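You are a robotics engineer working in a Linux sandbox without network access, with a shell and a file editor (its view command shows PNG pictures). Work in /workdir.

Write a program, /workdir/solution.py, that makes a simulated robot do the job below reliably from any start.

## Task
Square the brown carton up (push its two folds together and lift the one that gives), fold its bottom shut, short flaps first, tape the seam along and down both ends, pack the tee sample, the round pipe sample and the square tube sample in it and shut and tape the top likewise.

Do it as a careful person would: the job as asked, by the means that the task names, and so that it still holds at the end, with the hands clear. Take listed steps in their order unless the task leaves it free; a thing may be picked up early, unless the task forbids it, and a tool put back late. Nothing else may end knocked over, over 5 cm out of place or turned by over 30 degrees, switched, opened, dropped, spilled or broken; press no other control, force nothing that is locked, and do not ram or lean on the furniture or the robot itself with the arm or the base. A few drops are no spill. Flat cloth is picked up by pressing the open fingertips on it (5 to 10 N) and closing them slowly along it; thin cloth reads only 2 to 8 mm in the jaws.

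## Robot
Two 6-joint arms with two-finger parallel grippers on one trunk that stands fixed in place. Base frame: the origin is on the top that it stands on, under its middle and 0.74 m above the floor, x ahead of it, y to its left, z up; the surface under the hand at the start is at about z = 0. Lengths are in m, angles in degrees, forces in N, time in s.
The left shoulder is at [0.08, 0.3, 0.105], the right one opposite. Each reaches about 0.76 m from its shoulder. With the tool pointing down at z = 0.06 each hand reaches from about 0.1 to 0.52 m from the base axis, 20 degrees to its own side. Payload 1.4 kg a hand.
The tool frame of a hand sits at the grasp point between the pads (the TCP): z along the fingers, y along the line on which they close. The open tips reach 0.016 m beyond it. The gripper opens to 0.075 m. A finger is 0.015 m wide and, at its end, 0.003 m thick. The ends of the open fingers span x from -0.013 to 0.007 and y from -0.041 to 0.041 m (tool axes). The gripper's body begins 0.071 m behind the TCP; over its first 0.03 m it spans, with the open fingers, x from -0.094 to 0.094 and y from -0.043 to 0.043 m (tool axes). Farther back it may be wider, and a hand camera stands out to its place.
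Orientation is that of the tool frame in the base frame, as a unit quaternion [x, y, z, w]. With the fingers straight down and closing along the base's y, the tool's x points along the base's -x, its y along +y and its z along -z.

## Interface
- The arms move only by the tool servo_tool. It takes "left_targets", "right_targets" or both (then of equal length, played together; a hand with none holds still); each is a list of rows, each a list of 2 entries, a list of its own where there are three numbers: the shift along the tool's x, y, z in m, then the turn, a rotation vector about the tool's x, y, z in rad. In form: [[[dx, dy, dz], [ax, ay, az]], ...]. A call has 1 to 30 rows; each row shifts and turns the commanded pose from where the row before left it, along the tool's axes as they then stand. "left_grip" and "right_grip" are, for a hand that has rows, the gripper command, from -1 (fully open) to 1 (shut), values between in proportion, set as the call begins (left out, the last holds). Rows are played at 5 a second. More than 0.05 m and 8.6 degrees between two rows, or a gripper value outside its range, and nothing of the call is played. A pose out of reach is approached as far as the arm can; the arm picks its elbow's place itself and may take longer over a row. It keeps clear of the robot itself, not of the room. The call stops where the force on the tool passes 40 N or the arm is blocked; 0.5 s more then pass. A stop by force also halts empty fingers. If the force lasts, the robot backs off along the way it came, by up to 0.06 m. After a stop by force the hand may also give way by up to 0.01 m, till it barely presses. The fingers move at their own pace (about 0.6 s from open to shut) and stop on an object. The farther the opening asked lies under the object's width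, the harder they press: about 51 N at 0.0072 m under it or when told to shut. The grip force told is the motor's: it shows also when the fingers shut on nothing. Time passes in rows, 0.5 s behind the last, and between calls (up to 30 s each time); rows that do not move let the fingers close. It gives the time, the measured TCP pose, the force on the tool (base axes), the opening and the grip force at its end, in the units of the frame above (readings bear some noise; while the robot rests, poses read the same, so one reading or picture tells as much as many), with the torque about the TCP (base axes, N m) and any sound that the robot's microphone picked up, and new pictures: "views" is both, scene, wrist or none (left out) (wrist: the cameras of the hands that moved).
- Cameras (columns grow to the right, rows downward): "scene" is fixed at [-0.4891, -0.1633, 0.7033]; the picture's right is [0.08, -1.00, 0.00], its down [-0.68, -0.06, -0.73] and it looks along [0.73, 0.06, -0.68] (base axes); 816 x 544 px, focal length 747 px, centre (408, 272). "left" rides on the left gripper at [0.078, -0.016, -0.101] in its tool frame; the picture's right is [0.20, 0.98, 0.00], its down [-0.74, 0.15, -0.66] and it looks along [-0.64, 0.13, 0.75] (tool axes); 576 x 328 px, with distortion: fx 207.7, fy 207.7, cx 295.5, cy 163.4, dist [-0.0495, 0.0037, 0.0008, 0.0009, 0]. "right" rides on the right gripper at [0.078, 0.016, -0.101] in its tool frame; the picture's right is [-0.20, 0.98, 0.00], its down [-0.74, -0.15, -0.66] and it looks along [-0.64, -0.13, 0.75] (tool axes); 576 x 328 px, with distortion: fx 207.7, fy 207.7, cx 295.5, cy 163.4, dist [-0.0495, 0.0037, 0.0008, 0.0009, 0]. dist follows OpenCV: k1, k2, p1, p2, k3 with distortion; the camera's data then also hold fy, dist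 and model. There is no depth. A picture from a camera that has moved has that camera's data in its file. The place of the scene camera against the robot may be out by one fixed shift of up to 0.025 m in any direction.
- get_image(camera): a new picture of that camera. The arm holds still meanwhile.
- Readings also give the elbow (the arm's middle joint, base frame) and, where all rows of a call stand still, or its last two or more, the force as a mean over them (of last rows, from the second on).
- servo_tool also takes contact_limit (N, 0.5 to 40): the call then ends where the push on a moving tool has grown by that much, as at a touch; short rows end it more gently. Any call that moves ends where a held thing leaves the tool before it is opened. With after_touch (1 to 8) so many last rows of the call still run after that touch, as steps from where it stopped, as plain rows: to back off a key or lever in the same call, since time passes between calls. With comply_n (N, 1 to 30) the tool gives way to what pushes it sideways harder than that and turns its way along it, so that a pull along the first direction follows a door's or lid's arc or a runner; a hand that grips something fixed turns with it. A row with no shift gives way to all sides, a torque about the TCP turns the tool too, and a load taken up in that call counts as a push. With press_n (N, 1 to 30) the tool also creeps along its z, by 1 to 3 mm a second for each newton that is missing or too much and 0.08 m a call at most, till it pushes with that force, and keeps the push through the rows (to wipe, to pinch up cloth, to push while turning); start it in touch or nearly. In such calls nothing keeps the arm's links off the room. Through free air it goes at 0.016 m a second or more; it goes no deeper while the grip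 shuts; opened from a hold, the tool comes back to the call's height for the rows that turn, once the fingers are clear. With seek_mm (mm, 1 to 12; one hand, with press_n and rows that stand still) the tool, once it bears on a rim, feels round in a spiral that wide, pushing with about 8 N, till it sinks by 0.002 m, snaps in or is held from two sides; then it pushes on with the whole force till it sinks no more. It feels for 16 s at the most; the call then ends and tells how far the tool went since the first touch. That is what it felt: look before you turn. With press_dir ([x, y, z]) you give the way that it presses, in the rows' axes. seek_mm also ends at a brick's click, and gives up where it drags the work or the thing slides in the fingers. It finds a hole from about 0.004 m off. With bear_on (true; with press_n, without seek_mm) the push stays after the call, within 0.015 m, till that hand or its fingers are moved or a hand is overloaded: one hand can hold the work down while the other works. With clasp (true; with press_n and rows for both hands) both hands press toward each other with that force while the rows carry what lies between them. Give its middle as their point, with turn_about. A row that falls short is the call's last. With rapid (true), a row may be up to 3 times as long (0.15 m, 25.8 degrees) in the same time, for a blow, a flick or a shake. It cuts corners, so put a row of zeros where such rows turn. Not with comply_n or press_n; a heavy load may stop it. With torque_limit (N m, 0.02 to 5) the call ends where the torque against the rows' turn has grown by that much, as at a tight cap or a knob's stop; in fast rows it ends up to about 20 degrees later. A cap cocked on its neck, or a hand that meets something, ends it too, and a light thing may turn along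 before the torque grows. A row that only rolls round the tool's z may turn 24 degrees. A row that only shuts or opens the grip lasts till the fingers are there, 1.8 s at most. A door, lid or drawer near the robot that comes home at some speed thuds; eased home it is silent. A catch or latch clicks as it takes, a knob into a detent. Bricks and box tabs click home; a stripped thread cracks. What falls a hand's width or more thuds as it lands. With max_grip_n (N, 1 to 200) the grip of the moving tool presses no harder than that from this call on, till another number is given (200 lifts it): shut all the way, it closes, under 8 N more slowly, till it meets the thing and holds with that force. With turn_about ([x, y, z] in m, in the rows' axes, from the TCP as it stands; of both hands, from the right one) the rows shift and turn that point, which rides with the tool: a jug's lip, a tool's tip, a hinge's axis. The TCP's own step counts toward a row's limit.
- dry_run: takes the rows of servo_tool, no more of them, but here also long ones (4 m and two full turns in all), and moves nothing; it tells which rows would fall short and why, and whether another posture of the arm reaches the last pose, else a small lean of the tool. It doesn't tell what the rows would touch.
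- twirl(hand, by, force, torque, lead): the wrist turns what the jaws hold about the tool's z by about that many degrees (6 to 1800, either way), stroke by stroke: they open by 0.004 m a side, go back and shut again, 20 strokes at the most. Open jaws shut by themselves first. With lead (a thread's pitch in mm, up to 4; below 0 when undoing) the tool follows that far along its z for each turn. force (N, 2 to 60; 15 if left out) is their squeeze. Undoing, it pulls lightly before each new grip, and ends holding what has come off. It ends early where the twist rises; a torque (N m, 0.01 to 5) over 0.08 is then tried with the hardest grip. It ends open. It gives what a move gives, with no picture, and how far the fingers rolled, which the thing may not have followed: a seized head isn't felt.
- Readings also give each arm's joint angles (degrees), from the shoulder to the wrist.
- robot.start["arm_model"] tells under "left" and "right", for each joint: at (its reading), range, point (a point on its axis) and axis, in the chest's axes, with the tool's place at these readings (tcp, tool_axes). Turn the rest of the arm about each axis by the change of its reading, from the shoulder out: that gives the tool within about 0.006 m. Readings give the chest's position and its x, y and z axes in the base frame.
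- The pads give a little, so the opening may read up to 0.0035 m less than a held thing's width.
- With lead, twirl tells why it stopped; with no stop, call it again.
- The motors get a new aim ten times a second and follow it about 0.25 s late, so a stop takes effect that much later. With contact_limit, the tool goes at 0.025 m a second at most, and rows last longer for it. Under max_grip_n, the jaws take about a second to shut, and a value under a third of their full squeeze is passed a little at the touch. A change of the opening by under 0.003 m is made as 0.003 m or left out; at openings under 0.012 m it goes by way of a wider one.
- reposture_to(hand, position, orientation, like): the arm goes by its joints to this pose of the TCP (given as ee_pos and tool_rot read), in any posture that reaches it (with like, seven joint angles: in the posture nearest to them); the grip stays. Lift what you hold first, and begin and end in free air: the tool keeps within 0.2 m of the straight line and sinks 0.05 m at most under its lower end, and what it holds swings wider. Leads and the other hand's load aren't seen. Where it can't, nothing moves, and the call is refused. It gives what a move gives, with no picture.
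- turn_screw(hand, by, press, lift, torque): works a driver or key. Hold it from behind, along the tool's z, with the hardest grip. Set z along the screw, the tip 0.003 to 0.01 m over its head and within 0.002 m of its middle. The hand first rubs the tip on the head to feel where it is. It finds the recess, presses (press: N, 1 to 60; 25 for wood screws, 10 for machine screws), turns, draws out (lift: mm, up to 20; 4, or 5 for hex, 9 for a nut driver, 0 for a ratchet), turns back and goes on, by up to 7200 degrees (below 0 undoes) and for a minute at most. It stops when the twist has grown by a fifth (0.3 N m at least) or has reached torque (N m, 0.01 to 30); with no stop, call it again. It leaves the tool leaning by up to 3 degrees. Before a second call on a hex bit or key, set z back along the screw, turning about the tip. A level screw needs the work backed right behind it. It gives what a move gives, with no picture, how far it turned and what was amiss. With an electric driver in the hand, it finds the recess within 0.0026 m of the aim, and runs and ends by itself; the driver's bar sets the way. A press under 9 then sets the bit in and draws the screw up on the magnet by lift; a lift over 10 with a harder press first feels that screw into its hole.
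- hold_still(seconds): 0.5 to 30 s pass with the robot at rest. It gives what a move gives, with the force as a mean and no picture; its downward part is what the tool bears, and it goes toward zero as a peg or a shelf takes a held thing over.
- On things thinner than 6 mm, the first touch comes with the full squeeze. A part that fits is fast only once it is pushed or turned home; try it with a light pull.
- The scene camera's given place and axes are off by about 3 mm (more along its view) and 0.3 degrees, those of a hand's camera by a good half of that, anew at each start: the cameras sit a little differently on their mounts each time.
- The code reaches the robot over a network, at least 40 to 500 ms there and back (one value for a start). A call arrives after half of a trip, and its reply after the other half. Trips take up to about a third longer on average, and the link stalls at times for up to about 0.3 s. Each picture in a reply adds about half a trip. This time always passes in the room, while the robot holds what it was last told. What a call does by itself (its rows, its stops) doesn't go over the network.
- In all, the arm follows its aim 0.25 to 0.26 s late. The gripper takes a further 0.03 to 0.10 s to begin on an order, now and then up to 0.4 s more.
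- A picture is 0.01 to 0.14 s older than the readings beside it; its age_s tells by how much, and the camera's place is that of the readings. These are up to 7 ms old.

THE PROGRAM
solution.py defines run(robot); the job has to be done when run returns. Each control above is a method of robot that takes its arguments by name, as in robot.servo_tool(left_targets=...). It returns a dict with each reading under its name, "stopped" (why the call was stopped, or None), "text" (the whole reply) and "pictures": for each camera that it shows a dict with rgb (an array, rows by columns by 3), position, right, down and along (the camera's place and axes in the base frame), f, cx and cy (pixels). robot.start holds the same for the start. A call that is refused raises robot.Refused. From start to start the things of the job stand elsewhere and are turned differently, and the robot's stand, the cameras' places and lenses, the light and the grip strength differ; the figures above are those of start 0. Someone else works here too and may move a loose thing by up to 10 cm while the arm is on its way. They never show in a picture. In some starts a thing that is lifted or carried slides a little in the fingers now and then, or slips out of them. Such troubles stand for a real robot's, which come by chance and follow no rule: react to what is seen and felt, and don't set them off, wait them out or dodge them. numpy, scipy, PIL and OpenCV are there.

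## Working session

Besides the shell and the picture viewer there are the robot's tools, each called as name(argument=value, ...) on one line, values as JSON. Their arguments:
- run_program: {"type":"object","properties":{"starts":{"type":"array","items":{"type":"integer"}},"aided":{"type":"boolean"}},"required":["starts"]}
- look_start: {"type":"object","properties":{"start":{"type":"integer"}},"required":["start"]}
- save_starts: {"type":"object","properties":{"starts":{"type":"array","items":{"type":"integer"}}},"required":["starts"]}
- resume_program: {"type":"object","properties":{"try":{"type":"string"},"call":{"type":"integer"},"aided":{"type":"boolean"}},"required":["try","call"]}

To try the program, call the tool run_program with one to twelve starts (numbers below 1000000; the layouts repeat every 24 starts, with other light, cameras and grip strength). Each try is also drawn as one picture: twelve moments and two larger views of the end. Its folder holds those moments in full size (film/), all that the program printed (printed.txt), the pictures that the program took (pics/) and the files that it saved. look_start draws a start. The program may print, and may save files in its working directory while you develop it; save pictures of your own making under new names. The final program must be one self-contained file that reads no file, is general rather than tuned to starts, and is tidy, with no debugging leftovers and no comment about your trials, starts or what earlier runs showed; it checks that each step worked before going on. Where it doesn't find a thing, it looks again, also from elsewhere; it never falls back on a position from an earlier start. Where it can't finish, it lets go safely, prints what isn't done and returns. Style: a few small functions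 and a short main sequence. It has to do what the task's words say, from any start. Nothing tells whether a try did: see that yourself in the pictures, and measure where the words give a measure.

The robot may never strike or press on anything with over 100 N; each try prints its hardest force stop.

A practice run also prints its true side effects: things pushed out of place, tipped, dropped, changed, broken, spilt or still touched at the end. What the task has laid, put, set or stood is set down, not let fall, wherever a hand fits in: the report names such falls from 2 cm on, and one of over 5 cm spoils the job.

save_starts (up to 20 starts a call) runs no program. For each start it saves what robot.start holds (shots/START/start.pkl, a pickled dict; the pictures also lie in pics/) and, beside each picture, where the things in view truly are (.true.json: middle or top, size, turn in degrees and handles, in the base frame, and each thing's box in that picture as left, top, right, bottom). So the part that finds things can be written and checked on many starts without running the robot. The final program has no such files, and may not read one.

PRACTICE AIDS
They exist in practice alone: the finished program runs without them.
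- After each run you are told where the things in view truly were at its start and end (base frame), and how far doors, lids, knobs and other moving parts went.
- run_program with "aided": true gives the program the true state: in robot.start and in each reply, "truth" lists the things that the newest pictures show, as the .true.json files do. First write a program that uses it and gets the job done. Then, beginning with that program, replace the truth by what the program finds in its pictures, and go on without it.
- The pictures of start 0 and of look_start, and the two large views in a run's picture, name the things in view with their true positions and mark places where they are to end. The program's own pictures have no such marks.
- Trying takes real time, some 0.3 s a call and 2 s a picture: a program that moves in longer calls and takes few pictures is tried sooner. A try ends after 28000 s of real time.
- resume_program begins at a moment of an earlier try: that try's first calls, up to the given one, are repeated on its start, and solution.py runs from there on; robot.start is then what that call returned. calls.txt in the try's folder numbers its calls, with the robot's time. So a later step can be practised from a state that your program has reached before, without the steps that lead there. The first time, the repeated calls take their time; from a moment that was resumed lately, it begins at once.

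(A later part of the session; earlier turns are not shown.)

```bash
cd /workdir && cat src/g_square.py
```

```text
# ---------------------------------------------------------------- squaring the carton up and turning it over

# Where both arms can work on the carton: to open it, to tip it up, to fold its flaps and to tape it.
OPENING, TIPPING = flat(.255, -.18, -56), flat(.312, -.255, -97)
FOLDING, TAPING = flat(.31, -.2, -50), flat(.325, -.21, -53)


def fold(angle):
    """The fold that rises, in the frame of the lying carton."""
    return V(LONG, 0, WALL) + ry(-angle)[..., 0] * 2 * SHORT


def upright_tip(C, p, tilt, out=28, at=END):
    """Shut fingers with their flat toward -x, the hand leaning toward +x by tilt and toward -y by out."""
    return C @ T(p, ry(tilt) @ rx(out) @ pointing(0, 90, -90)) @ T(-at)


def anchor(C, z=0):
    return tip(C, (-.122, 0, z), -24, 56, -90)


PAW = V(.002, .0375, .016)      # the end of one of the open fingers


def astride(C, angle, up=0, off=0):
    """Open fingers astride the rising fold, one on the roof and one behind the wall."""
    behind = max(0, WALL / np.sin(rad(angle)) - .014 / np.tan(rad(angle))) + off
    return upright_tip(C, fold(angle) + V(behind - .0728, 0, WALL + .001 + up), 14, 18, PAW)


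def finger(C, x, y, head, pitch, z=.012):
    return tip(C, V(x, y, z), head, pitch, -90)


def drag(b, goal):
    """Slides the flat carton to the goal under a fingertip of each hand."""
    def room(h, *x):
        return b.fit(h, [finger(C, *x, z) for C in (b.carton.pose, goal) for z in (.01, .05)], ('carton', 'arm'))

    def plan():
        for h, usual in ((L, (-.06, .02, 0, 75)), (R, (.1, .03, 0, 98))):
            spots[h] = choose(lambda *x: room(h, *x), usual, (.04, .06, 40, 23), .02)
        return {h: finger(b.carton.pose, *spots[h], .05) for h in BASE}

    spots = {}
    approach(b, b.carton, plan, {L: 0, R: 0})
    C = b.carton.pose
    for h in BASE:
        b.goal[h] = b.touch(h, finger(C, *spots[h]))
        b.press(h, -4 * Z)
    paths = {h: [M @ inv(C) @ b.goal[h] for M in line(C, goal, .012, 3)] for h in BASE}
    b.push = {h: [(unit((paths[h][-1] - b.goal[h])[:3, 3]) * 2 - 4 * Z, END)] for h in BASE}
    b.follow(paths, .006, 3)
    b.relax(L, R)
    b.moves({h: shift(b.pose(h), Z * .04) for h in BASE})
    b.carton = see(b, b.carton.but(goal))


def push_folds(b, height):
    """Pushes the two folds of the flat carton together and lifts the right one, which gives."""
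    approach(b, b.carton, lambda: {L: anchor(b.carton.pose, .04),
                                   R: upright_tip(b.carton.pose, (.293, 0, .03), 28)}, {L: 0, R: 0})
    C = b.carton.pose
    u = C[:3, 0]
    b.move(L, anchor(C, .02))
    b.settle(L)
    b.goal[L] = b.touch(L, anchor(C, .004))
    for force in (7, 14):
        b.press(L, -force * Z)
    z = xf(b.touch(R, upright_tip(C, (.293, 0, 0), 28)), END)[2] + height
    b.move(R, upright_tip(C, (.293, 0, z + .006), 28))
    b.move(R, upright_tip(C, (.28, 0, z), 28))
    b.settle(R)
    C = C @ T(X * -.004)                                 # it slides up to the left finger
    b.move(R, upright_tip(C, (.25, 0, z), 28), .005)
    for angle, force in ((2, 5), (2, 10), (2, 16), (2, 22), (2, 28), (5, 28), (8, 28), (11, 26), (15, 24), (20, 20),
                         (28, 16), (38, 12), (50, 9), (62, 7), (76, 5), (90, 4)):
        b.push = {L: [(u * force * .8 - Z * max(14, force * .7), END)],
                  R: [(C[:3, :3] @ unit(V(-LONG, 0, WALL) - fold(angle)) * force, END)]}
        p = fold(angle) - fold(2) + V(.25 + .01 * min(1, (angle - 2) / 30), 0, z)
        b.play({R: line(b.goal[R], upright_tip(C, p, np.clip(32 - .6 * angle, -3, 28)), .006), L: [b.goal[L]] * 2})
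        if angle == 2 and xf(inv(C) @ b.pose(R), END)[0] < .238:       # it has passed over the fold
            break
    b.hold(20 if angle > 2 else 1)
    b.relax(R)
    if angle > 2:
        b.play({R: [upright_tip(C, fold(a) + V(.0003 * (90 - a), 0, 0), -3) for a in range(86, 14, -4)]})
    b.nudge(R, u * .02 + Z * .03)
    b.relax(L)
    b.nudge(L, Z * .03 - u * .01)
    b.carton = see(b, *[b.carton.but(angle=a) for a in (40, 25, 55, 2)])


def lean_over(b):
    """Leans the half open carton over to the other side and holds it there, so that it springs back to square."""
    approach(b, b.carton, lambda: {L: anchor(b.carton.pose @ T(-X * .004), .03),
                                   R: eased(astride(b.carton.pose, b.carton.x[3], .035, .015))}, {L: 0, R: .075})
    C, now = b.carton.pose, b.carton.x[3]
    u = C[:3, 0]

    def lean(steps):
        for a, along, down in steps:
            if a > now:
                b.push[R] = [(-u * along, PAW * (1, -1, 1)), (-Z * down, PAW)]
                b.move(R, astride(C, a), .008)

    b.move(L, anchor(C, .02))
    b.settle(L)
    b.goal[L] = b.touch(L, anchor(C, .004))
    b.press(L, -7 * Z)
    b.move(R, astride(C, now, .008, .012), .008)
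    b.settle(R)
    b.move(R, astride(C, now, -.003, .012), .004)
    C = C @ T(X * -.004)
    lean([(now + 5, 2, 0), (55, 3, 0), (70, 3, 0), (82, 4, 1), (89, 4, 3), (92, 3, 10), (94, 2, 19)])
    b.relax(L)
    b.nudge(L, (Z - u) * .02)
    note(b, b.carton.but(angle=93))
    withdraw(b, L)
    lean([(102, 0, 16), (115, 0, 9), (130, 0, 5), (138, 0, 4)])
    b.hold(30)
    b.hold(25)
    b.relax(R)
    b.play({R: [astride(C, a, .005 + (134 - a) * .0001) for a in range(134, 84, -4)]})
    b.move(R, eased(shift(b.goal[R], u * .03 + Z * .006)))
    b.move(R, eased(shift(b.goal[R], u * .085)))
    b.carton = see(b, *[b.carton.but(angle=a) for a in (90, 75, 55)])


def square_up(b):
    for height in (.009, .008, .011, .009, .007):
        for _ in range(3):
            if b.carton.x[3] < 12 and (V(*dist(b.carton.pose, OPENING)) > (.015, 5)).any():
                drag(b, OPENING)
        if b.carton.x[3] < 12:
            push_folds(b, height)
    for _ in range(3):
        if 12 < b.carton.x[3] < 78:
            lean_over(b)
    if not 78 <= b.carton.x[3] < 102:
        raise Trouble('the carton is not square')


SIDE = {L: -1, R: 1}
PINS = {L: (2, 8, -40), R: (135, 30, -170)}  # how the fingers usually point at the end walls


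def pin(h, F, off, *angles):
    """A fingertip on an end wall; F lies midway between the two walls."""
    return tip(F, X * SIDE[h] * (LONG + WALL + .001 + off), *angles)


def pin_room(b, h, way, angles, skip):
    """How well a hand that points so fits on the end wall all along the way, with only its tip touching."""
    poses = [pin(h, way[0], .025, *angles)] + [pin(h, F, 0, *angles) for F in way]
    return np.minimum(b.fit(h, poses, skip, force=way[0][..., :3, 0] * -6 * SIDE[h]),
                      skim(h, pointing(*angles), X * SIDE[h]) / 800)


def clasp(b, course, force):
    """Holds the carton between a fingertip on each end wall, and takes their middle through the frames of course()."""
    def plan():
        way = course()
        for h, usual in PINS.items():
            angles[h] = choose(lambda *x: pin_room(b, h, way, x, ('carton', 'arm')), usual, (45, 40, 180), .02)
        print('#pins', {h: (I(a), round(float(pin_room(b, h, way, a, ('carton', 'arm'))), 3)) for h, a in angles.items()})
        return {h: pin(h, way[0], .025, *angles[h]) for h in BASE}

    angles = {}
    approach(b, b.carton, plan, {L: 0, R: 0})
    way = course()
    b.moves({h: pin(h, way[0], .015, *angles[h]) for h in BASE})
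    b.settle(L, R)
    b.moves({h: pin(h, way[0], 0, *angles[h]) for h in BASE}, .008)
    for F, G in zip([way[0]] + way, way):
        b.push = {h: [(-SIDE[h] * G[:3, 0] * force, END)] for h in BASE}
        b.play({h: [pin(h, M, 0, *angles[h]) for M in line(F, G, .008, 2) + [G] * 2] for h in BASE})
        b.say('pin', L, R)
        if norm(xf(b.pose(L), END) - xf(b.pose(R), END)) < 2 * LONG - .02:
            break
    b.relax(L, R)
    b.hold(2)
    b.moves({h: pin(h, G, .025, *angles[h]) for h in BASE}, .008)


def slide(b, goal, within=(.012, 4)):
    """Slides the open carton to the goal. The fingers press a little aslant, so that it stays square."""
    def course():
        c = b.carton
        F = T(Z * max(c.height - .02, .07), rz((c.x[3] - 90) / 3)) if c.height else T(ry(-c.x[3])[:, 0] * .05, ry(-3))
        return [M @ F for M in (c.pose, lerp(c.pose, aim, .5), aim)]

    aim = goal
    for _ in range(3):
        if (V(*dist(b.carton.pose, goal)) > within).any():
            clasp(b, course, 3.5 if b.samples else 8)
            b.carton = see(b, b.carton.but(goal))
            if (V(*dist(b.carton.pose, aim)) < (.025, 10)).all():
                aim = lerp(goal, aim @ inv(b.carton.pose) @ goal, .7)


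def nip(C, angle, slant, x, off=0):
    """Jaws on the near edge of the lying carton's roof, coming in aslant from the left."""
    return C @ T(fold(angle) + V(x - LONG, -.107 - off, WALL / 2), rz(-slant) @ frame(Y, -X)) @ T(Z * -off)


def tipped(C, angle):
    """The lying carton's frame when it has been tipped away from the robot and still touches the bench."""
    return C @ T(Z * (.126 * np.sin(rad(angle)) + .079 * np.cos(rad(angle))), rx(-angle)) @ T(Z * -.079)


def nip_room(b, C, slant, x):
    poses = [nip(C, 90, slant, x, .028)] + [nip(tipped(C, a), 90, slant, x) for a in (0, 30)]
    corner = xf(inv(nip(T(), 90, slant, x)), (-.112, -.1215, .156))[..., 0]
    return np.minimum(b.fit(L, poses, ['carton'], .04), corner - .001)


def stand_up(b, goal):
    """Takes the lying carton by its near flap and stands it at the goal, bottom up."""
    def plan():
        grasp[:] = choose(lambda *x: nip_room(b, b.carton.pose, *x), (58, -.04), (20, .06), .02)
        return {L: nip(b.carton.pose, b.carton.x[3], *grasp, .03)}

    grasp = np.zeros(2)
    withdraw(b, R)
    approach(b, b.carton, plan, {L: .04})
    c = b.carton
    b.move(L, plan()[L])
    b.settle(L)
    b.move(L, nip(c.pose, c.x[3], *grasp), .01)
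    b.settle(L)
    b.grip(L, 1)
    b.say('nip', L)
    b.press(L, Z * -2.5)
    b.follow({L: [nip(c.pose, a, *grasp) for a in np.arange(c.x[3], 108, 2)]}, .01, 2)
    b.say('lean', L)
    b.relax(L)
    b.play({L: [nip(c.pose, a, *grasp) for a in range(106, 90, -2)]})
    b.say('back', L)
    b.push[L] = [(Z * 1.2, Z * .09)]
    way = [shift(tipped(lerp(c.pose, goal, (a / 90) ** 2), a), Z * min(a / 1500, .01)) for a in range(2, 91, 2)]
    b.play({L: [nip(C, 92, *grasp) for C in way]})
    b.settle(L)
    b.say('over', L)
    b.relax(L)
    b.nudge(L, Z * -.012, .003)
    b.say('down', L)
    b.grip(L, jaws(.03))
    b.move(L, nip(tipped(goal, 90), 92, *grasp, .03), .01)
    b.carton = see(b, c.but(goal, 88, height=BOTTOM_UP), c, c.but(goal))


def turn_bottom_up(b):
    for _ in range(3):
        if b.carton.height == LYING:
            slide(b, TIPPING)
            stand_up(b, FOLDING)
    if b.carton.height != BOTTOM_UP:
        raise Trouble('the carton does not stand')


def turned(c):
    """What may become of the carton that is turned off its open top."""
    return [c.but(angle=90, upper=upper, lower=SHUT - upper, height=height)
            for upper, height in ((0 * SHUT, UPRIGHT), (SHUT, LYING), (SHUT, BOTTOM_UP))]


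def turn_upright(b):
    """Lifts the carton by two points off its middle, so that it swings round, and sets it down on its taped bottom."""
    def course():
        if b.carton.height == LYING:
            first, *way = (-.029, .078), (0, .138), (0, .138), (0, .1), (0, .076)
        else:
            first, *way = (-.037, .099), (0, .162), (-.01, .162), (-.04, .133), (.01, .127), (.06, .108), (.04, .078)
        return [b.carton.pose @ T((0, *first))] + [goal @ T((0, *p)) for p in way]

    goal = FOLDING @ flat(-.012, .01, -8)
    for _ in range(4):
        if b.carton.height != UPRIGHT:
            clasp(b, course, 8)
            b.carton = see(b, *turned(b.carton.but(goal)))
    if b.carton.height != UPRIGHT:
        raise Trouble('the carton is not upright')
    slide(b, TAPING)
```

```bash
cd /workdir && cat dev/turnq.py | head -30; python3 dev/turnq.py 093 | cut -c1-220 | head -60
```

```text
# turnq.py RUNS: pins in the true carton frame (x along, y to the top, z to the back wall) while turning upright
exec(open('/workdir/dev/vis.py').read())
import re
for d in sorted(x for p in sys.argv[1].split(',') for x in glob.glob('/workdir/runs/'+p+'*')):
    txt=open(d+'/printed.txt').read()
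    if '== s5' in txt: txt=txt.split('== s5')[1]
    elif len(sys.argv)<3: continue
    ns=[int(n) for n in re.findall(r'#(\d+) pin ',txt.split('== s6')[0].split('#pins')[1])] if '#pins' in txt else []
    lg={e['n']:e for e in pickle.load(open(d+'/log.pkl','rb'))['log']}
    o=''
    for n in ns:
        e=lg.get(n) or lg.get(n-1);b=Dev(Still(e['r']));b.fix=e['fix'];BASE.update({h:BUILT[h]+b.fix[SLOT[h]+6:][:3] for h in BASE});b._seen=e['seen'];M=cpose(b) if b._seen else None
        if M is None: o+=' ?';continue
        P=[xf(inv(M)@b.pose(h),END)*1000 for h in BASE]
        o+=f" {deg(np.arctan2(M[2,1],M[2,2])):4.0f}:"+"/".join(f'{p[1]:.0f},{p[2]:.0f}' for p in P)+f'[{P[1][0]-P[0][0]:.0f}]'
    print(d.split('/')[-1].replace('_start','s'),o)
093s25   -90:29,-33/28,-34[226] -117:28,-29/26,-32[225]  147:19,-24/21,-33[226]  148:19,-25/21,-32[227]  131:16,-26/20,-34[227]  113:15,-27/19,-35[226]   94:13,-27/19,-36[227]
093s31   -90:25,-38/28,-36[227]  160:15,-29/23,-29[225]  160:17,-28/23,-28[225]  161:17,-29/23,-27[227]  161:16,-29/23,-28[226]  149:14,-27/19,-26[225]  162:17,-25/6,-7[226]
093s33   -90:24,-35/26,-37[226]  168:15,-28/20,-33[226]  168:16,-28/21,-33[226]  169:15,-29/21,-33[227]  169:16,-29/21,-33[227]  179:18,-27/22,-32[227] -180:22,-27/24,-25[227]
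093s34   -90:31,-37/28,-39[226]  153:21,-26/22,-35[225]  154:24,-25/23,-34[226]  155:24,-25/22,-34[226]  136:19,-26/21,-35[225]  114:16,-27/20,-36[226]   94:15,-28/19,-37[226]
093s35   -90:25,-27/26,-29[224]  158:9,-25/13,-34[224]  158:11,-24/14,-35[223]  158:11,-25/14,-35[224]  158:9,-26/14,-34[225]  135:7,-27/12,-34[224]  102:8,-30/8,-31[224]
093s37   -90:25,-36/28,-36[227]  162:11,-31/19,-34[227]  162:11,-31/20,-34[227]  162:11,-32/20,-34[227]  166:25,-31/20,-33[227]  169:24,-29/20,-32[226] -180:28,-27/25,-19[226]
093s38   -90:27,-36/26,-36[226]  164:19,-25/21,-30[226]  164:20,-25/22,-31[225]  164:20,-25/22,-30[226]  164:20,-25/22,-30[227]  164:20,-23/22,-29[227] -180:26,-23/24,-22[227]
093s44   -90:31,-34/28,-36[227]  148:19,-29/19,-31[226]  149:21,-27/20,-30[227]  152:20,-28/19,-29[228]  143:19,-29/18,-31[226]  120:16,-30/17,-32[226]   95:16,-31/16,-34[227]
093s52   -90:26,-37/28,-39[225]  160:18,-28/20,-32[225]  161:20,-27/21,-31[225]  161:21,-27/20,-31[225]  161:18,-27/20,-31[225]  144:15,-26/13,-26[225]  153:17,-23/-1,0[225]
```

```bash
cd /workdir && awk '/== s5/,/TROUBLE/' runs/093_start31/printed.txt | cut -c1-200 | head -40; echo; awk '/== s5/,/== s6/' runs/093_start25/printed.txt | cut -c1-200 | head -30
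```

```text
== s5 @659 t1103 W87.5 B94/95/90/90 T5/-0/1/? C(328,-213,127)(-52,0,-90)
#pins {'left': ('(4,10,-28)', 0.021), 'right': ('(126,34,-170)', 0.009)}
#665 find carton 3v 0.79 (327,-212,-52,92,94,90,94,89)  err (-1,1)(0,0)
#671 pin |l p(218,-135,106) e(1,-2,2) a(-1,0,0) F(-6,10,0) g0 |r p(365,-337,106) e(0,2,-1) a(0,0,0) F(7,-11,-2) g0 W87.5 B94/95/90/90 T5/-0/1/1 C(328,-213,127)(-52,0,-90)
#672 pin |l p(242,-75,170) e(1,-1,3) a(-1,0,0) F(-4,1,-2) g0 |r p(362,-293,166) e(-3,2,-4) a(0,2,1) F(6,-12,0) g0 W87.5 B93/94/90/90 T5/-0/1/1 C(315,-180,128)(-57,3,160)
#673 pin |l p(234,-80,169) e(2,-1,3) a(0,0,0) F(-4,13,-3) g0 |r p(354,-298,167) e(-2,2,-2) a(0,2,0) F(9,-9,-1) g0 W87.5 B93/94/90/90 T5/-0/1/1 C(309,-184,129)(-57,2,160)
#674 pin |l p(207,-93,133) e(0,2,-4) a(1,0,0) F(-1,6,4) g0 |r p(328,-313,140) e(-3,3,0) a(0,2,0) F(5,-4,2) g0 W87.5 B93/93/90/90 T5/-0/1/1 C(284,-200,98)(-57,-1,161)
#675 pin |l p(250,-69,130) e(1,0,-1) a(0,0,0) F(-2,-2,-1) g0 |r p(370,-288,133) e(-3,1,-2) a(0,1,0) F(-3,-2,-1) g0 W87.5 B93/93/90/90 T5/-0/1/1 C(325,-175,92)(-57,1,161)
#676 pin |l p(293,-45,127) e(2,-3,15) a(-3,-2,0) F(-6,6,6) g0 |r p(417,-262,132) e(1,1,17) a(4,-2,0) F(-2,-4,3) g0 W87.5 B92/93/90/90 T5/-0/1/1 C(364,-155,93)(-56,0,149)
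#677 pin |l p(274,-64,121) e(-1,-11,39) a(-7,-4,-2) F(-4,9,8) g0 |r p(407,-276,105) e(7,-2,19) a(4,-3,-1) F(5,-7,7) g0 W87.5 B92/93/90/90 T5/-0/1/1 C(353,-168,90)(-56,0,162)
#682 find carton 3v 0.69 (357,-164,-60,92,94,90,94,90) g1 err (0,1)(0,0)
#pins {'left': ('(4,9,-35)', 0.021), 'right': ('(131,28,-174)', 0.017)}
#687 find carton 3v 0.71 (356,-166,-59,93,94,90,94,90)  err (-1,-1)(0,0)
#691 pin |l p(268,-68,86) e(3,-1,3) a(0,0,1) F(-5,11,0) g0 |r p(384,-292,83) e(0,2,0) a(0,0,0) F(6,-10,-2) g0 W87.5 B?/?/90/90 T5/-0/1/1 C(358,-165,79)(-60,0,180)
#692 pin |l p(246,-72,146) e(6,2,4) a(-1,0,1) F(-1,7,-6) g0 |r p(363,-295,140) e(-4,1,-4) a(-1,1,1) F(5,-5,-5) g0 W87.5 B?/?/90/90 T5/-0/1/1 C(336,-168,136)(-60,1,178)
#693 pin |l p(247,-72,146) e(6,2,4) a(-1,0,1) F(-1,8,-6) g0 |r p(363,-295,140) e(-4,1,-3) a(-1,1,1) F(4,-5,-5) g0 W87.5 B?/?/90/90 T5/-0/1/1 C(336,-168,136)(-60,1,178)
#694 pin |l p(245,-71,106) e(4,3,1) a(0,0,2) F(-1,6,5) g0 |r p(361,-295,102) e(-5,1,-4) a(-1,1,1) F(3,-5,3) g0 W87.5 B?/?/90/90 T5/-0/1/1 C(335,-168,96)(-60,0,175)
#695 pin |l p(245,-72,86) e(4,2,5) a(-1,0,2) F(-2,7,6) g0 |r p(363,-296,82) e(-4,0,0) a(0,1,0) F(4,-6,4) g0 W87.5 B?/?/90/90 T5/-0/1/1 C(336,-168,79)(-60,0,180)
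#700 find carton 3v 0.76 (336,-174,-60,93,94,90,94,90) g1 err (-2,-2)(0,1)
#pins {'left': ('(2,8,-40)', 0.024), 'right': ('(131,29,-173)', 0.017)}
#705 find carton 3v 0.73 (337,-173,-60,93,94,90,94,90)  err (-1,-1)(0,0)
#711 pin |l p(249,-74,83) e(2,0,1) a(0,0,0) F(-7,9,-1) g0 |r p(363,-299,82) e(-1,2,-2) a(0,0,0) F(6,-12,-3) g0 W87.5 B?/?/90/90 T5/-0/1/1 C(338,-171,79)(-60,0,180)
#712 pin |l p(246,-72,144) e(5,1,2) a(-1,0,1) F(-1,7,-7) g0 |r p(363,-294,141) e(-4,2,-3) a(0,2,1) F(3,-7,-5) g0 W87.5 B?/?/90/90 T5/-0/1/1 C(332,-170,125)(-60,1,151)
#713 pin |l p(246,-71,143) e(5,2,1) a(0,0,1) F(-1,7,-7) g0 |r p(363,-294,144) e(-4,2,0) a(0,2,1) F(2,-5,-4) g0 W87.5 B?/?/90/90 T5/-0/1/1 C(332,-169,126)(-60,0,151)
#714 pin |l p(246,-71,110) e(5,2,6) a(-1,0,1) F(-2,8,6) g0 |r p(364,-294,109) e(-2,2,3) a(0,0,1) F(3,-7,4) g0 W87.5 B?/?/90/90 T5/-0/1/1 C(333,-169,93)(-59,0,151)
#715 pin |l p(245,-76,106) e(4,-3,26) a(-5,-2,1) F(-5,9,7) g0 |r p(370,-295,96) e(3,1,14) a(3,-2,-1) F(4,-8,7) g0 W87.5 B?/?/90/90 T5/-0/1/1 C(334,-172,93)(-58,0,153)
#720 find carton 3v 0.75 (329,-180,-63,93,94,90,94,90) g1 err (-2,-2)(0,1)
#pins {'left': ('(2,8,-40)', 0.02), 'right': ('(131,28,-178)', 0.017)}
#725 find carton 3v 0.76 (330,-179,-64,92,94,90,94,90)  err (-2,-1)(-1,0)
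#731 pin |l p(250,-74,84) e(3,-1,2) a(-1,0,0) F(-4,11,0) g0 |r p(348,-307,82) e(0,2,-2) a(0,0,0) F(5,-10,-2) g0 W87.5 B?/?/90/90 T5/-0/1/1 C(332,-177,79)(-63,0,180)
#732 pin |l p(247,-72,146) e(6,1,4) a(-1,0,1) F(-1,7,-7) g0 |r p(363,-295,142) e(-3,1,-2) a(0,2,1) F(3,-6,-5) g0 W87.5 B?/?/90/90 T5/-0/1/1 C(335,-168,134)(-59,1,171)
#733 pin |l p(248,-72,145) e(6,1,3) a(0,0,1) F(-1,6,-7) g0 |r p(363,-295,142) e(-3,2,-2) a(0,2,1) F(3,-7,-5) g0 W87.5 B?/?/90/90 T5/-0/1/1 C(335,-168,134)(-59,0,171)
#734 pin |l p(246,-69,99) e(4,4,-4) a(1,1,2) F(-2,6,5) g0 |r p(362,-294,103) e(-5,3,-3) a(-1,1,1) F(2,-6,3) g0 W87.5 B?/?/90/90 T5/-0/1/1 C(334,-167,92)(-59,-1,170)
#735 pin |l p(246,-72,84) e(5,2,4) a(-1,0,1) F(-3,7,6) g0 |r p(364,-295,81) e(-2,2,0) a(0,0,1) F(3,-7,4) g0 W87.5 B?/?/90/90 T5/-0/1/1 C(337,-167,79)(-59,0,180)
#740 find carton 3v 0.75 (336,-172,-59,93,94,90,94,90) g1 err (-3,-2)(0,1)
TROUBLE #740 the carton is not upright []

== s5 @714 t1225 W87.5 B94/95/90/90 T4/-0/1/1 C(328,-219,127)(-51,0,-90)
#pins {'left': ('(2,8,-40)', 0.031), 'right': ('(125,36,-175)', 0.007)}
#720 find carton 3v 0.69 (330,-218,-51,93,94,90,94,90)  err (2,2)(0,0)
#726 pin |l p(221,-140,102) e(2,0,-1) a(0,0,0) F(-7,9,-1) g0 |r p(369,-341,107) e(-1,2,0) a(1,1,0) F(8,-11,-2) g0 W87.5 B94/95/90/90 T4/-0/1/1 C(328,-219,127)(-51,0,-90)
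#727 pin |l p(243,-76,173) e(1,-3,7) a(-1,-1,0) F(-2,-1,0) g0 |r p(364,-294,166) e(-2,0,-4) a(0,1,0) F(7,-13,0) g0 W87.5 B94/95/90/90 T4/-0/1/1 C(344,-165,174)(-58,4,-117)
#728 pin |l p(237,-78,172) e(4,0,6) a(-1,-1,1) F(0,3,0) g0 |r p(355,-299,166) e(-2,1,-4) a(0,1,0) F(9,-9,-1) g0 W87.5 B92/93/90/90 T4/-0/1/1 C(302,-186,129)(-60,5,147)
#729 pin |l p(209,-92,130) e(2,2,-7) a(2,1,1) F(-2,6,4) g0 |r p(327,-313,142) e(-4,3,1) a(1,1,0) F(5,-4,2) g0 W87.5 B92/93/90/90 T4/-0/1/1 C(277,-203,95)(-60,0,148)
#730 pin |l p(250,-67,124) e(1,1,-7) a(1,0,0) F(-3,1,2) g0 |r p(371,-287,135) e(-2,3,0) a(0,1,0) F(-1,-4,0) g0 W87.5 B92/92/90/90 T4/-0/1/1 C(309,-183,90)(-59,0,131)
#731 pin |l p(295,-40,108) e(3,1,-4) a(1,0,1) F(-4,5,3) g0 |r p(413,-261,117) e(-3,2,1) a(1,1,0) F(-3,-4,0) g0 W87.5 B92/92/90/90 T4/-0/1/1 C(343,-163,79)(-61,1,113)
#732 pin |l p(279,-48,77) e(4,4,-5) a(1,1,1) F(-1,6,4) g0 |r p(397,-270,87) e(-2,3,1) a(1,0,0) F(4,-5,3) g0 W87.5 B91/92/90/90 T4/-0/1/1 C(319,-175,58)(-61,0,94)
#737 find carton 3v 0.78 (320,-175,-61,87,0,0,3,0) g0 err (2,1)(0,0)
#pins {'left': ('(2,8,-40)', 0.023), 'right': ('(141,41,-160)', 0.018)}
#742 find carton 3v 0.78 (319,-175,-60,88,0,-1,3,0)  err (0,1)(1,0)
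#748 pin |l p(257,-61,73) e(1,0,-1) a(0,0,1) F(-3,6,-1) g0 |r p(371,-288,78) e(-1,0,-1) a(0,0,0) F(7,-8,-1) g0 W87.5 B91/?/90/90 T4/-0/1/1 C(318,-175,52)(-61,0,90)
#749 pin |l p(252,-82,73) e(0,0,0) a(0,0,0) F(-4,9,2) g0 |r p(382,-301,78) e(-1,1,-1) a(0,0,0) F(-3,3,0) g0 W87.5 B91/?/90/90 T4/-0/1/1 C(321,-192,52)(-56,0,90)
#750 pin |l p(248,-104,74) e(0,0,0) a(0,0,0) F(-4,9,3) g0 |r p(391,-314,78) e(-1,2,-1) a(0,0,0) F(-3,3,-1) g0 W87.5 B91/?/90/90 T4/-0/1/1 C(324,-209,52)(-53,0,90)
#755 find carton 3v 0.74 (324,-208,-53,87,0,0,3,1)  err (1,1)(0,0)
== s6 @755 t1289 W87.5 B91/92/90/90 T4/-0/1/1 C(324,-210,52)(-53,0,90)
```

```bash
cd /workdir && cat src/d_things.py src/f_handle.py; grep -n "PINS =" /tmp/src_092/g_square.py
```

```text
# ---------------------------------------------------------------- the things

LONG, SHORT, FLAP, WALL = .11, .075, .075, .004     # half sides within the carton, a flap's length, the card
LYING, BOTTOM_UP, UPRIGHT = 0, .127, .053           # the height of the middle of the walls
SHUT = V(94, 90, 94, 90)
HINGE = V(.0465, .0505, .0465, .0505)               # from the middle of the walls to the hinge of each flap


class Grasp:
    """Jaws that open so far and shut to this width, in the frame S on a thing.

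    The hand may vary its place along S, its head, its pitch and its roll by the span."""

    def __init__(self, S, pitch, span, width, opening, aside=0):
        self.S, self.usual, self.span = S, (0, 0, pitch, 0), span
        self.width, self.opening, self.aside = width, opening, aside

    def pose(self, along, head, pitch, roll):
        return self.S @ T(V(along, 0, 0), pointing(head, pitch, roll)) @ T(Y * self.aside)


class Thing:
    """Something on the bench at x (place, turn and what else may vary), with shapes, their poses and colour probes.

    A probe is a set of points with a score each for bench, card, orange, red, green and plain."""
    spread, span, parts = V(.02, .02, 8), V(.13, .13, 30), T()[None]
    home = None                                     # where it was before the robot moved it
    contrast = 1                                    # how much of its outline stands out

    def __init__(self, *x):
        self.x = V(*x)

    @property
    def pose(self):
        return flat(*self.x[:3])

    def poses(self, x):
        return np.broadcast_to(flat(*x) @ self.parts, (len(self.shapes), 4, 4))

    def solids(self, x):
        return [solid(M, s.normals, s.offsets) for s, M in zip(self.shapes, self.poses(x))]


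class Leaflet(Thing):
    name, contrast, parts = 'leaflet', .58, T([(0, -.0965, 0), (0, 0, 0)], rx(V(-26.8, 0)))
    shapes = [block((-.21, 0, 0), (.21, .001, .297), PLAIN, .02),
              block((-.21, -.096, 0), (.21, .096, .001), PLAIN, .02)]
    probes = [(xf(parts[0], grid(np.linspace(-.2, .2, 9), [0], np.linspace(.008, .285, 7))), (-2, .5, .5, 0, -1, .5)),
              (xf(parts[0], grid([-.15, -.05, .05, .15], [0], [.05, .07, .17, .19])), (-1, .8, .8, 0, -1, -.4)),
              (xf(parts[0], grid(np.linspace(-.2, .2, 9), [0], [.008])), (-1, -.5, -1, -1, -1, .4)),
              (grid(np.linspace(-.24, .24, 11), [-.112], [0]), (.7, .3, 0, 0, 0, -.7)),
              (grid([-.235, .235], [-.1, -.08], [0]), (.5, .2, 0, 0, 0, -.5))]

    def solids(self, x):
        return [solid(flat(*x), [X, -X, Z, (0, -.893, .451), (0, .977, .214), -Y], [.21, .21, .266, .087, .094, .097])]


class Gun(Thing):
    name = 'tape gun'
    shapes = [drum(.038, .01, .053, .005, .053, ORANGE), drum(.038, .01, .037, .005, .055, RED),
              block((-.153, -.028, .015), (-.028, -.006, .043), RED, .008)]
    probes = [(grid(np.linspace(-.145, -.04, 8), [-.017], [.035]), (-.5, -.5, 0, 1, -.5, -.3)),
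              (grid([.02, .056], [-.008, .028], [.055]), (-.3, -.3, 0, .6, -.3, -.2)),
              (rz(np.arange(0, 360, 45))[:, :, 0] * .045 + (.038, .01, .052), (-.4, 0, .6, 0, -.4, -.2))]

    balls = np.array([(.141, -.05, .029, .028), (.093, -.021, .029, .03), (.038, .01, .029, .058)]
                     + [(x, -.017, .029, .022) for x in (-.04, -.075, -.11, -.14)])
    weight, span = 4.2, V(.13, .13, 60)

    def solids(self, x):
        return [box(flat(*x), (-.154, -.03, 0), (0, 0, .045)), box(flat(*x), (-.02, -.063, 0), (.154, .063, .058))]

    def grasps(self, upright):
        return [Grasp(T((-.062, -.018, .023), rz(175)), 80, (.008, 1, 15, 28), .022, .06)]


class Carton(Thing):
    """x goes on with the angle of its walls and those of its upper flaps. It lies as long as its height is 0."""
    name, height, lower = 'carton', LYING, np.zeros(4)
    spread = V(.02, .02, 8, 6, 2, 2, 2, 2)
    shapes = ([block((0, -w, -h), (WALL, w, h), CARD) for w, h in zip((SHORT, LONG) * 2, HINGE)]
              + [block((-WALL / 2, WALL - w, 0), (WALL / 2, w - WALL, FLAP), CARD) for w in (SHORT, LONG) * 4])

    def but(self, pose=None, angle=None, upper=None, **others):
        """A guess at the carton after a change."""
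        guess = copy(self)
        guess.x = np.r_[self.x[:3] if pose is None else (*pose[:2, 3], yaw_of(pose)),
                        self.x[3] if angle is None else angle, self.x[4:] if upper is None else upper]
        vars(guess).update({'spread': Carton.spread, **others})
        return guess

    def folded(self, flap, angle):
        this = np.arange(8) == 4 + flap
        return self.but(upper=np.where(this, angle, self.x)[4:], spread=np.where(this, 7, Carton.spread))

    def poses(self, x):
        """Poses of the walls (facing +x, +y, -x, -y), their upper flaps and their lower flaps."""
        side = rz(-x[3])[:, 0] * SHORT
        middle = T(Z * self.height) if self.height else T(ry(-x[3])[:, 0] * SHORT + Z * WALL, rx(-90))
        walls = flat(*x[:3]) @ middle @ T([X * LONG, -side, -X * LONG, side], rz(V(90 - x[3], 90, 270 - x[3], 270)))
        return np.concatenate([walls] + [walls @ T(axes=rx(a)) @ T(V(WALL / 2, 0, HINGE), ry(-bent))
                                         for a, bent in ((0, x[4:]), (180, self.lower))])

    @property
    def probes(self):
        P = marks(self.shapes, self.poses(np.r_[0, 0, 0, self.x[3:]]))
        middle, half = (P.max(0) + P.min(0)) / 2, (P.max(0) - P.min(0)) / 2
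        rim = grid(*[np.linspace(-1, 1, 7)] * 2, [0])
        return [(middle + (P[::len(P) // 70] - middle) * .9, (-1.5, 1, 1, 0, -.5, -.5)),
                (rim[abs(rim).max(1) == 1] * (half + .012) + middle * (1, 1, 0), (.3, -.3, 0, 0, 0, 0))]


class Sample(Thing):
    """A grey piece of metal; half is half its size, and width is what the jaws hold of it."""
    spread, span, weight = V(.015, .015, 15), V(.13, .13, 90), 1

    @property
    def probes(self):
        ring = grid(*[np.linspace(-1, 1, 5)] * 2, [0])
        P = marks(self.shapes, self.poses(np.zeros(3)))
        return [(P[::3] * .8 + Z * .003, (-1, -1, -1, -1, -1, 1)),
                (ring[abs(ring).max(1) == 1] * (self.half + .007), (.5, 0, 0, 0, 0, -.5))]

    @property
    def balls(self):
        return V(V(-1, 0, 1) * (self.half[0] - self.half[1]), 0, self.half[2], self.half[1] + .004)

    def solids(self, x):
        return [box(flat(*x), self.half * (-1, -1, 0), self.half * (1, 1, 2))]

    def grasps(self, upright):
        z, span = (self.half[2] * 2 - .003, (.001, 1, 7, 3)) if upright else (self.half[2] + .007, (.018, 28, 55, 12))
        return [Grasp(T(Z * z, rz(head)), 90, span, self.width, self.width + .04) for head in (0, 180)]


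class Tee(Sample):
    name, half, width = 'tee sample', V(.04, .024, .018), .005
    shapes = [block((-.04, -.024, 0), (.04, .024, .005), PLAIN, .006),
              block((-.04, -.0025, 0), (.04, .0025, .036), PLAIN, .006)]


class Pipe(Sample):
    name, half = 'round pipe sample', V(.024, .024, .019)
    shapes = [drum(0, 0, .024, 0, .038, PLAIN)]

    def grasps(self, upright):
        """Upright, it is taken by its wall."""
        z, *way = (.036, (.0001, 90, 7, 3), .006, .024, .022) if upright else (.026, (.0001, 90, 55, 12), .048, .075)
        return [Grasp(T(Z * z, rz(head - self.x[2])), 90, *way) for head in (0, 180)]


class Tube(Sample):
    name, half, width = 'square tube sample', V(.045, .015, .015), .03
    shapes = [block((-.045, -.015, 0), (.045, .015, .03), PLAIN, .006)]


class Held(Thing):
    """A thing in a hand that is at a known pose; x is by how much it has slipped and turned there."""
    spread = V(.004, .004, .004, 2.5, 6, 2.5)

    def __init__(self, hand, thing, hold):
        super().__init__(*np.zeros(6))
        self.hand, self.shapes, self.hold = hand, thing.shapes, hold

    def slipped(self, x):
        return T(x[:3], rot(rad(x[3:]))) @ self.hold

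    def poses(self, x):
        return np.broadcast_to(self.hand @ self.slipped(x), (len(self.shapes), 4, 4))


def locate(b, thing, views, x, play):
    """Fits the thing's numbers and the robot's misreadings together; gives the share of outline met first."""
    n, strain = len(x), np.zeros(len(DOUBT))
    for h, pushes in b.push.items():
        strain[SLOT[h]:][:9] = sum(norm(force) for force, _ in pushes + b.borne[h]) / 15
    doubt = b.doubt + np.diag(DOUBT * strain) ** 2
    for view in views:
        view.screens = [] if isinstance(thing, (Carton, Leaflet)) else b.solids.get('carton', []) + b.solids.get('leaflet', [])
    x, spread, share = refine(views, thing.shapes, lambda x: (thing.poses(x[:n]), [v.camera(x[n:]) for v in views]),
                              np.r_[x, b.fix], block_diag(np.diag(thing.spread ** 2), doubt), play)
    return share, x[:n], x[n:], spread[n:, n:]


def seek(b, thing, views, span, play):
    """The best fit for the thing within the span around where it was last."""
    def vacant(x, y):
        return outside(V(x, y, .003)[..., None, :], 0, taken) > 0

    taken = b.obstacles([thing.name, 'clutter', 'wall']) if isinstance(thing, Sample) else []
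    fit = locate(b, thing, views, thing.x, play)
    if fit[0] > (.7 * thing.contrast if norm(fit[1][:2] - thing.x[:2]) < .015 else .85) and vacant(*fit[1][:2]):
        return fit
    b.align(views)
    span, step, probes = V(*span), np.minimum(V(*span) / 4, (.025, .025, 12)), thing.probes
    x = optimise(lambda *x: suit(views, probes, flat(*x)) + 9 * vacant(*x[:2]), thing.x[:3], span, step,
                 int(np.prod(1 + 2 * span / step)))
    fits = fit, locate(b, thing, views, np.r_[x, thing.x[3:]], play)
    return max(((share * vacant(*x[:2]), x, *rest) for share, x, *rest in fits), key=lambda fit: fit[0])


def note(b, thing):
    b.solids[thing.name] = thing.solids(thing.x)


def find(b, guesses, views, span=None, play=.02, least=.3):
    """Gives that guess at a thing which the views bear out best, in doubt the first, and notes where it is."""
    fits = [(seek(b, guess, views, span or guess.span, play), guess) for guess in guesses]
    (share, x, fix, doubt), thing = max(fits, key=lambda fit: fit[0][0] + .015 * (fit[1] is guesses[0]))
    if share < least * thing.contrast:
        return None
    thing.x, thing.share = x, share
    note(b, thing)
    if share > .7 and not b.held and not any(b.push.values()):
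        b.correct(fix, doubt)
    return thing


# ---------------------------------------------------------------- handling things

REST = {L: V(-75, -35, 95, 60, 0, 0), R: V(-45, -35, 95, 60, 0, 0)}


def withdraw(b, h):
    b.travel(h, fk(h, REST[h]))


def bring(b, goals, gaps=()):
    """Takes the hands to their goals one after the other, the second first out of the way if need be."""
    for i, (h, goal) in enumerate(goals.items()):
        idle = not i and not b.push[OTHER[h]]
        gap = dict(gaps).get(h)
        if idle and b.room(h, ik(h, goal)[0], list(b.solids), tips=.03) < min(.015, b.fit(h, [goal], ['arm'], None)):
            withdraw(b, OTHER[h])
        try:
            b.travel(h, goal, gap)
        except Blocked:
            if not idle:
                raise
            withdraw(b, OTHER[h])
            b.travel(h, goal, gap)


def see(b, *guesses, least=.6):
    """Finds a thing anew and gives the guess that fits. Where the cameras don't show it, they look from elsewhere."""
    thing, views = guesses[0], b.look()
    middle, found = xf(thing.pose, Z * (.1 if thing.name == 'carton' else .02)), find(b, guesses, views, least=least)
    for i, (h, slant, roll) in enumerate(((R, .6, 0), (L, .7, 0), (R, 1, 70), (L, 1, -70), (R, .3, -70))):
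        if not found and not b.push[h] + b.borne[h] and norm(middle - BASE[h]) < .85:
            b.solids[thing.name] = [part for guess in guesses for part in guess.solids(guess.x)]
            with suppress(Blocked):
                views += glance(b, h, middle, slant, .3, roll) + b.look('scene')
                span, enough = tuple(thing.span + V(.02, .02, 3) * i), least - (least - .45) * i / 4
                found = find(b, guesses, views, span, least=enough) or find(b, guesses, views[-2:], span, least=least)
    found = found or find(b, guesses, views, least=.38)
    if not found:
        note(b, thing)
        raise Trouble(f'the {thing.name} is not to be seen')
    return found


def inspect(b, thing):
    """Finds a small thing anew from close by."""
    with suppress(Blocked):
        b.peer(R, xf(thing.pose, Z * .02), unit((thing.pose[:3, 3] - BASE[R]) * (1, 1, 0)) * .5 - Z, .24)
    see(b, thing)


def approach(b, thing, plan, gaps=()):
    """Brings the hands to the poses of plan(), and does so anew if the thing has been moved meanwhile."""
    for _ in range(4):
        before = thing.pose
        bring(b, plan(), gaps)
        in_view = find(b, [thing], b.look(), least=.5)
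        if not in_view:
            see(b, thing, least=.5)
        moved, turned = dist(thing.pose, before)
        if moved < .012 and (wrap(turned, 180) ** 2 < 36 or isinstance(thing, Pipe)):
            return None if in_view else bring(b, plan(), gaps)
    raise Trouble(f'the {thing.name} does not stay put')


def clearance(b, P, skip=()):
    """How far the points of a thing stay from the robot's stand and from other things."""
    return np.min([g.min(-1) for g in off_stand(P, .012).values()] + [outside(P, 0, b.obstacles(skip))], 0)


def backed(M, by=.03):
    """The tool pose from which to go to M."""
    return shift(M, (Z - M[..., :3, 2]) * by)


def eased(M, h=R):
    """The hand's pose M, leaning outward where its wrist would have to bend too far."""
    q = ik(h, M)[0]
    lean = rz(q[..., 0]) @ ry(-.6 * np.clip(q[..., 3] - 78, 0, 20)) @ rz(-q[..., 0])
    return T(M[..., :3, 3], lean @ M[..., :3, :3])


def unladen(b, **solids):
    """The robot as it would be with empty hands, and with these obstacles changed."""
    other = copy(b)
    other.load, other.solids = dict.fromkeys(BASE, NOTHING), {**b.solids, **solids}
    return other


def grasp_room(b, thing, M, opening, skip=()):
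    return b.fit(R, [M, eased(backed(M))], (thing.name, 'arm', *skip), opening)


def best_grasp(b, thing, upright=False, skip=()):
    """How much room the right hand has to take the thing, by which grasp, and how that is varied."""
    def best(grasp):
        def room(*x):
            return grasp_room(b, thing, thing.pose @ grasp.pose(*x), grasp.opening, skip)

        x = choose(room, grasp.usual, grasp.span, .006 if thing is b.gun else .012)
        return min(room(*x), .012) - .0001 * norm(x - grasp.usual) / 5, grasp, x

    return max(map(best, thing.grasps(upright)), key=lambda choice: choice[0])


def pick(b, thing, upright=False):
    """Takes the thing with the right hand."""
    def plan():
        choice[:] = _, grasp, x = best_grasp(b, thing, upright)
        return {R: eased(backed(thing.pose @ grasp.pose(*x)))}

    choice = []
    approach(b, thing, plan, {R: thing.grasps(upright)[0].opening})
    above, (room, grasp, x) = plan()[R], choice
    print('#grasp', thing.name, I(x * V(1000, 1, 1, 1)), round(float(room), 3))
    if room < -.008:
        raise Blocked(f'no room to take the {thing.name}')
    if dist(above, b.goal[R])[1] > 20:
        bring(b, {R: above})
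    M = thing.pose @ grasp.pose(*x)
    b.move(R, lerp(M, above, .6))
    b.settle(R)
    b.move(R, M, .01)
    b.settle(R)
    b.grip(R, 1)
    b.say('grip', R)
    if abs(b.gap(R) + .001 - grasp.width) > .004:
        raise Trouble(f'the {thing.name} was missed')
    if thing.home is None:
        thing.home = thing.x.copy()
    b.held = thing, inv(grasp.pose(*x * (1, 0, 1, 0)))
    b.load[R] = np.c_[xf(b.held[1], thing.balls[:, :3]), thing.balls[:, 3]]
    b.borne[R] = [(Z * thing.weight, b.load[R][:4, :3].mean(0) * .6 + b.held[1][:3, 3] * .4)]
    del b.solids[thing.name]
    b.move(R, above, .012)


def lower(b, M):
    """Lowers what the right hand holds till it stands, with the hand at about M."""
    b.move(R, lerp(M, eased(shift(M, Z * .06)), .33), .02)
    b.settle(R)
    b.move(R, shift(M, Z * .008), .006)
    b.borne[R] = []
    b.move(R, shift(b.touch(R, M), Z * -.001))
    b.say('set', R)


def release(b, wider):
    """Opens the right hand by so much, and notes where the thing from it is."""
    thing, hold = b.held
    pose = b.pose(R) @ hold
    thing.x = V(*pose[:2, 3], yaw_of(pose))
    b.held, b.load[R], b.borne[R] = None, NOTHING, []
    note(b, thing)
    b.grip(R, jaws(min(b.gap(R) + wider, .075)))


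def put(b, pose):
    """Sets what the right hand holds down on the bench."""
    M = pose @ inv(b.held[1])
    bring(b, {R: eased(shift(M, Z * .06))})
    lower(b, M)
    release(b, .035)
    b.move(R, eased(backed(b.goal[R])), .015)


def free_spot(b, usual, span, zone=(), need=lambda pose: 1):
    """A pose on the open bench and outside the zone where the right hand can set what it holds, and the room there."""
    def room(x, y, yaw):
        pose = flat(x, y, yaw)
        P, r = xf(pose, thing.balls[:, :3]), thing.balls[:, 3]
        inland = (b.bench[1] - P[..., :4, :] @ b.bench[0].T).min((-1, -2)) - .045
        M = pose @ inv(hold)
        return np.minimum(need(pose), np.min([inland, outside(P, r, b.obstacles()) - .01, outside(P, r, zone) + .015,
                                              grasp_room(bare, thing, M, .06), ik(R, shift(M, Z * .012))[1] / 400], 0))

    (thing, hold), bare = b.held, unladen(b)
    x = choose(room, usual, span, .012)
    print('#spot', thing.name, I(x * MM), round(float(room(*x)), 3))
    return flat(*x), room(*x)


def within(thing, zone):
    return outside(xf(thing.pose, thing.balls[:, :3]), thing.balls[:, 3], zone) < -.012


def set_aside(b, thing, zone):
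    """Moves the thing out of the zone, if it lies there."""
    if within(thing, zone):
        pick(b, thing)
        place = b.pose(R) @ b.held[1]
        put(b, free_spot(b, (*place[:2, 3], yaw_of(place)), (.35, .35, 90), zone)[0])
        see(b, thing, least=.5)
147:PINS = {L: (0, 20, 0), R: (135, 30, -170)}  # how the fingers usually point at the end walls
```

```bash
cd /workdir && python3 dev/turnq.py 092,091 | awk '{printf "%s %s %s %s .. %s %s\n",$1,$2,$4,$5,$7,$8}' | cut -c1-150
```

```text
091s1 -90:28,-29/27,-35[228] 169:28,-37/26,-33[228] 152:31,-35/25,-32[228] .. 91:22,-8/14,-18[228] 
091s10 -90:27,-29/29,-39[226] 142:33,-40/27,-37[227] 149:34,-37/28,-36[227] .. 90:25,-26/25,-39[227] 
091s12 -90:27,-29/29,-38[228] 159:42,-44/28,-35[228] 143:41,-38/27,-35[228] .. 90:26,-28/25,-39[228] 
091s13 -90:27,-26/28,-36[227] 145:26,-39/22,-33[228] 158:25,-37/24,-32[228] .. 147:-1,17/4,-4[228] 
091s16 -90:29,-22/28,-27[225] 148:22,-44/15,-40[225] 156:22,-44/15,-38[225] .. 136:-9,12/-2,-10[225] 
091s19 -90:28,-33/28,-44[230] 146:32,-41/28,-36[230] 158:30,-39/29,-35[230] .. 141:-3,19/8,-3[230] 
091s2 -90:27,-26/29,-37[227] 146:32,-41/27,-33[229] 150:33,-40/30,-33[229] .. 90:23,-27/25,-36[228] 
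091s22 -90:28,-25/29,-37[228] 165:29,-39/29,-34[228] 153:32,-37/29,-35[228] .. 90:23,-25/26,-35[229] 
091s23 -90:30,-29/31,-40[227] 159:83,-35/44,-46[219] 173:125,-66/26,-67[171] ..  
091s3 -90:30,-30/30,-39[228] 166:102,-46/47,-54[212] 167:110,-43/47,-54[204] .. 178:124,-19/64,-2[190] 
091s6 -90:29,-27/27,-36[229] 161:29,-38/26,-32[229] 152:30,-35/27,-32[229] .. 90:23,-20/20,-33[229] 
092s0 -90:24,-24/30,-37[227] 158:27,-33/26,-32[228] 159:26,-33/26,-31[229] .. 113:24,-25/21,-34[227] 93:21,-24/20,-36[228]
092s1 -90:24,-30/27,-38[227] 156:28,-36/24,-34[229] 157:26,-32/24,-34[229] .. 114:25,-29/21,-36[228] 93:22,-25/20,-37[228]
092s13 -90:30,-24/28,-35[229] 155:26,-33/26,-32[229] 155:24,-30/26,-32[229] .. 111:25,-29/23,-35[229] 92:23,-24/23,-35[229]
092s14 -90:25,-28/26,-39[226] 160:23,-37/22,-33[227] 160:21,-34/22,-34[227] .. 133:13,-16/18,-32[227] 137:-1,13/6,-9[226]
092s17 -90:29,-29/27,-39[228] 144:30,-40/23,-38[228] 161:25,-36/24,-36[228] .. 113:24,-28/21,-40[227] 93:22,-28/21,-41[227]
092s19 -90:25,-31/26,-42[230] 162:25,-36/26,-33[229] 162:26,-37/26,-32[230] ..  
092s20 -90:24,-25/27,-37[227] 163:24,-37/23,-35[228] 164:23,-36/22,-33[229] .. 141:11,-12/15,-29[227] 149:-3,14/-0,-2[228]
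092s23 -90:25,-29/30,-40[226] 142:32,-36/26,-34[228] 161:27,-33/28,-33[227] .. 111:22,-27/22,-36[226] 90:22,-27/22,-38[227]
092s28 -90:30,-28/26,-36[227] 142:29,-34/23,-34[228] 159:26,-32/24,-33[228] .. 118:21,-27/20,-36[227] 92:21,-27/20,-38[227]
092s3 -90:26,-28/25,-38[227] 155:27,-37/23,-37[227] 164:24,-35/24,-37[228] .. 179:6,-28/25,-36[227] 180:22,3/28,-18[227]
092s7 -90:27,-25/30,-38[228] 136:35,-36/27,-35[228] 158:26,-30/29,-33[229] .. 110:23,-26/25,-36[227] 90:24,-26/24,-37[228]
092s9 -90:25,-26/28,-37[225] 147:28,-36/25,-37[225] 160:24,-32/25,-36[226] .. 115:20,-26/23,-37[225] 91:21,-27/23,-39[225]
```

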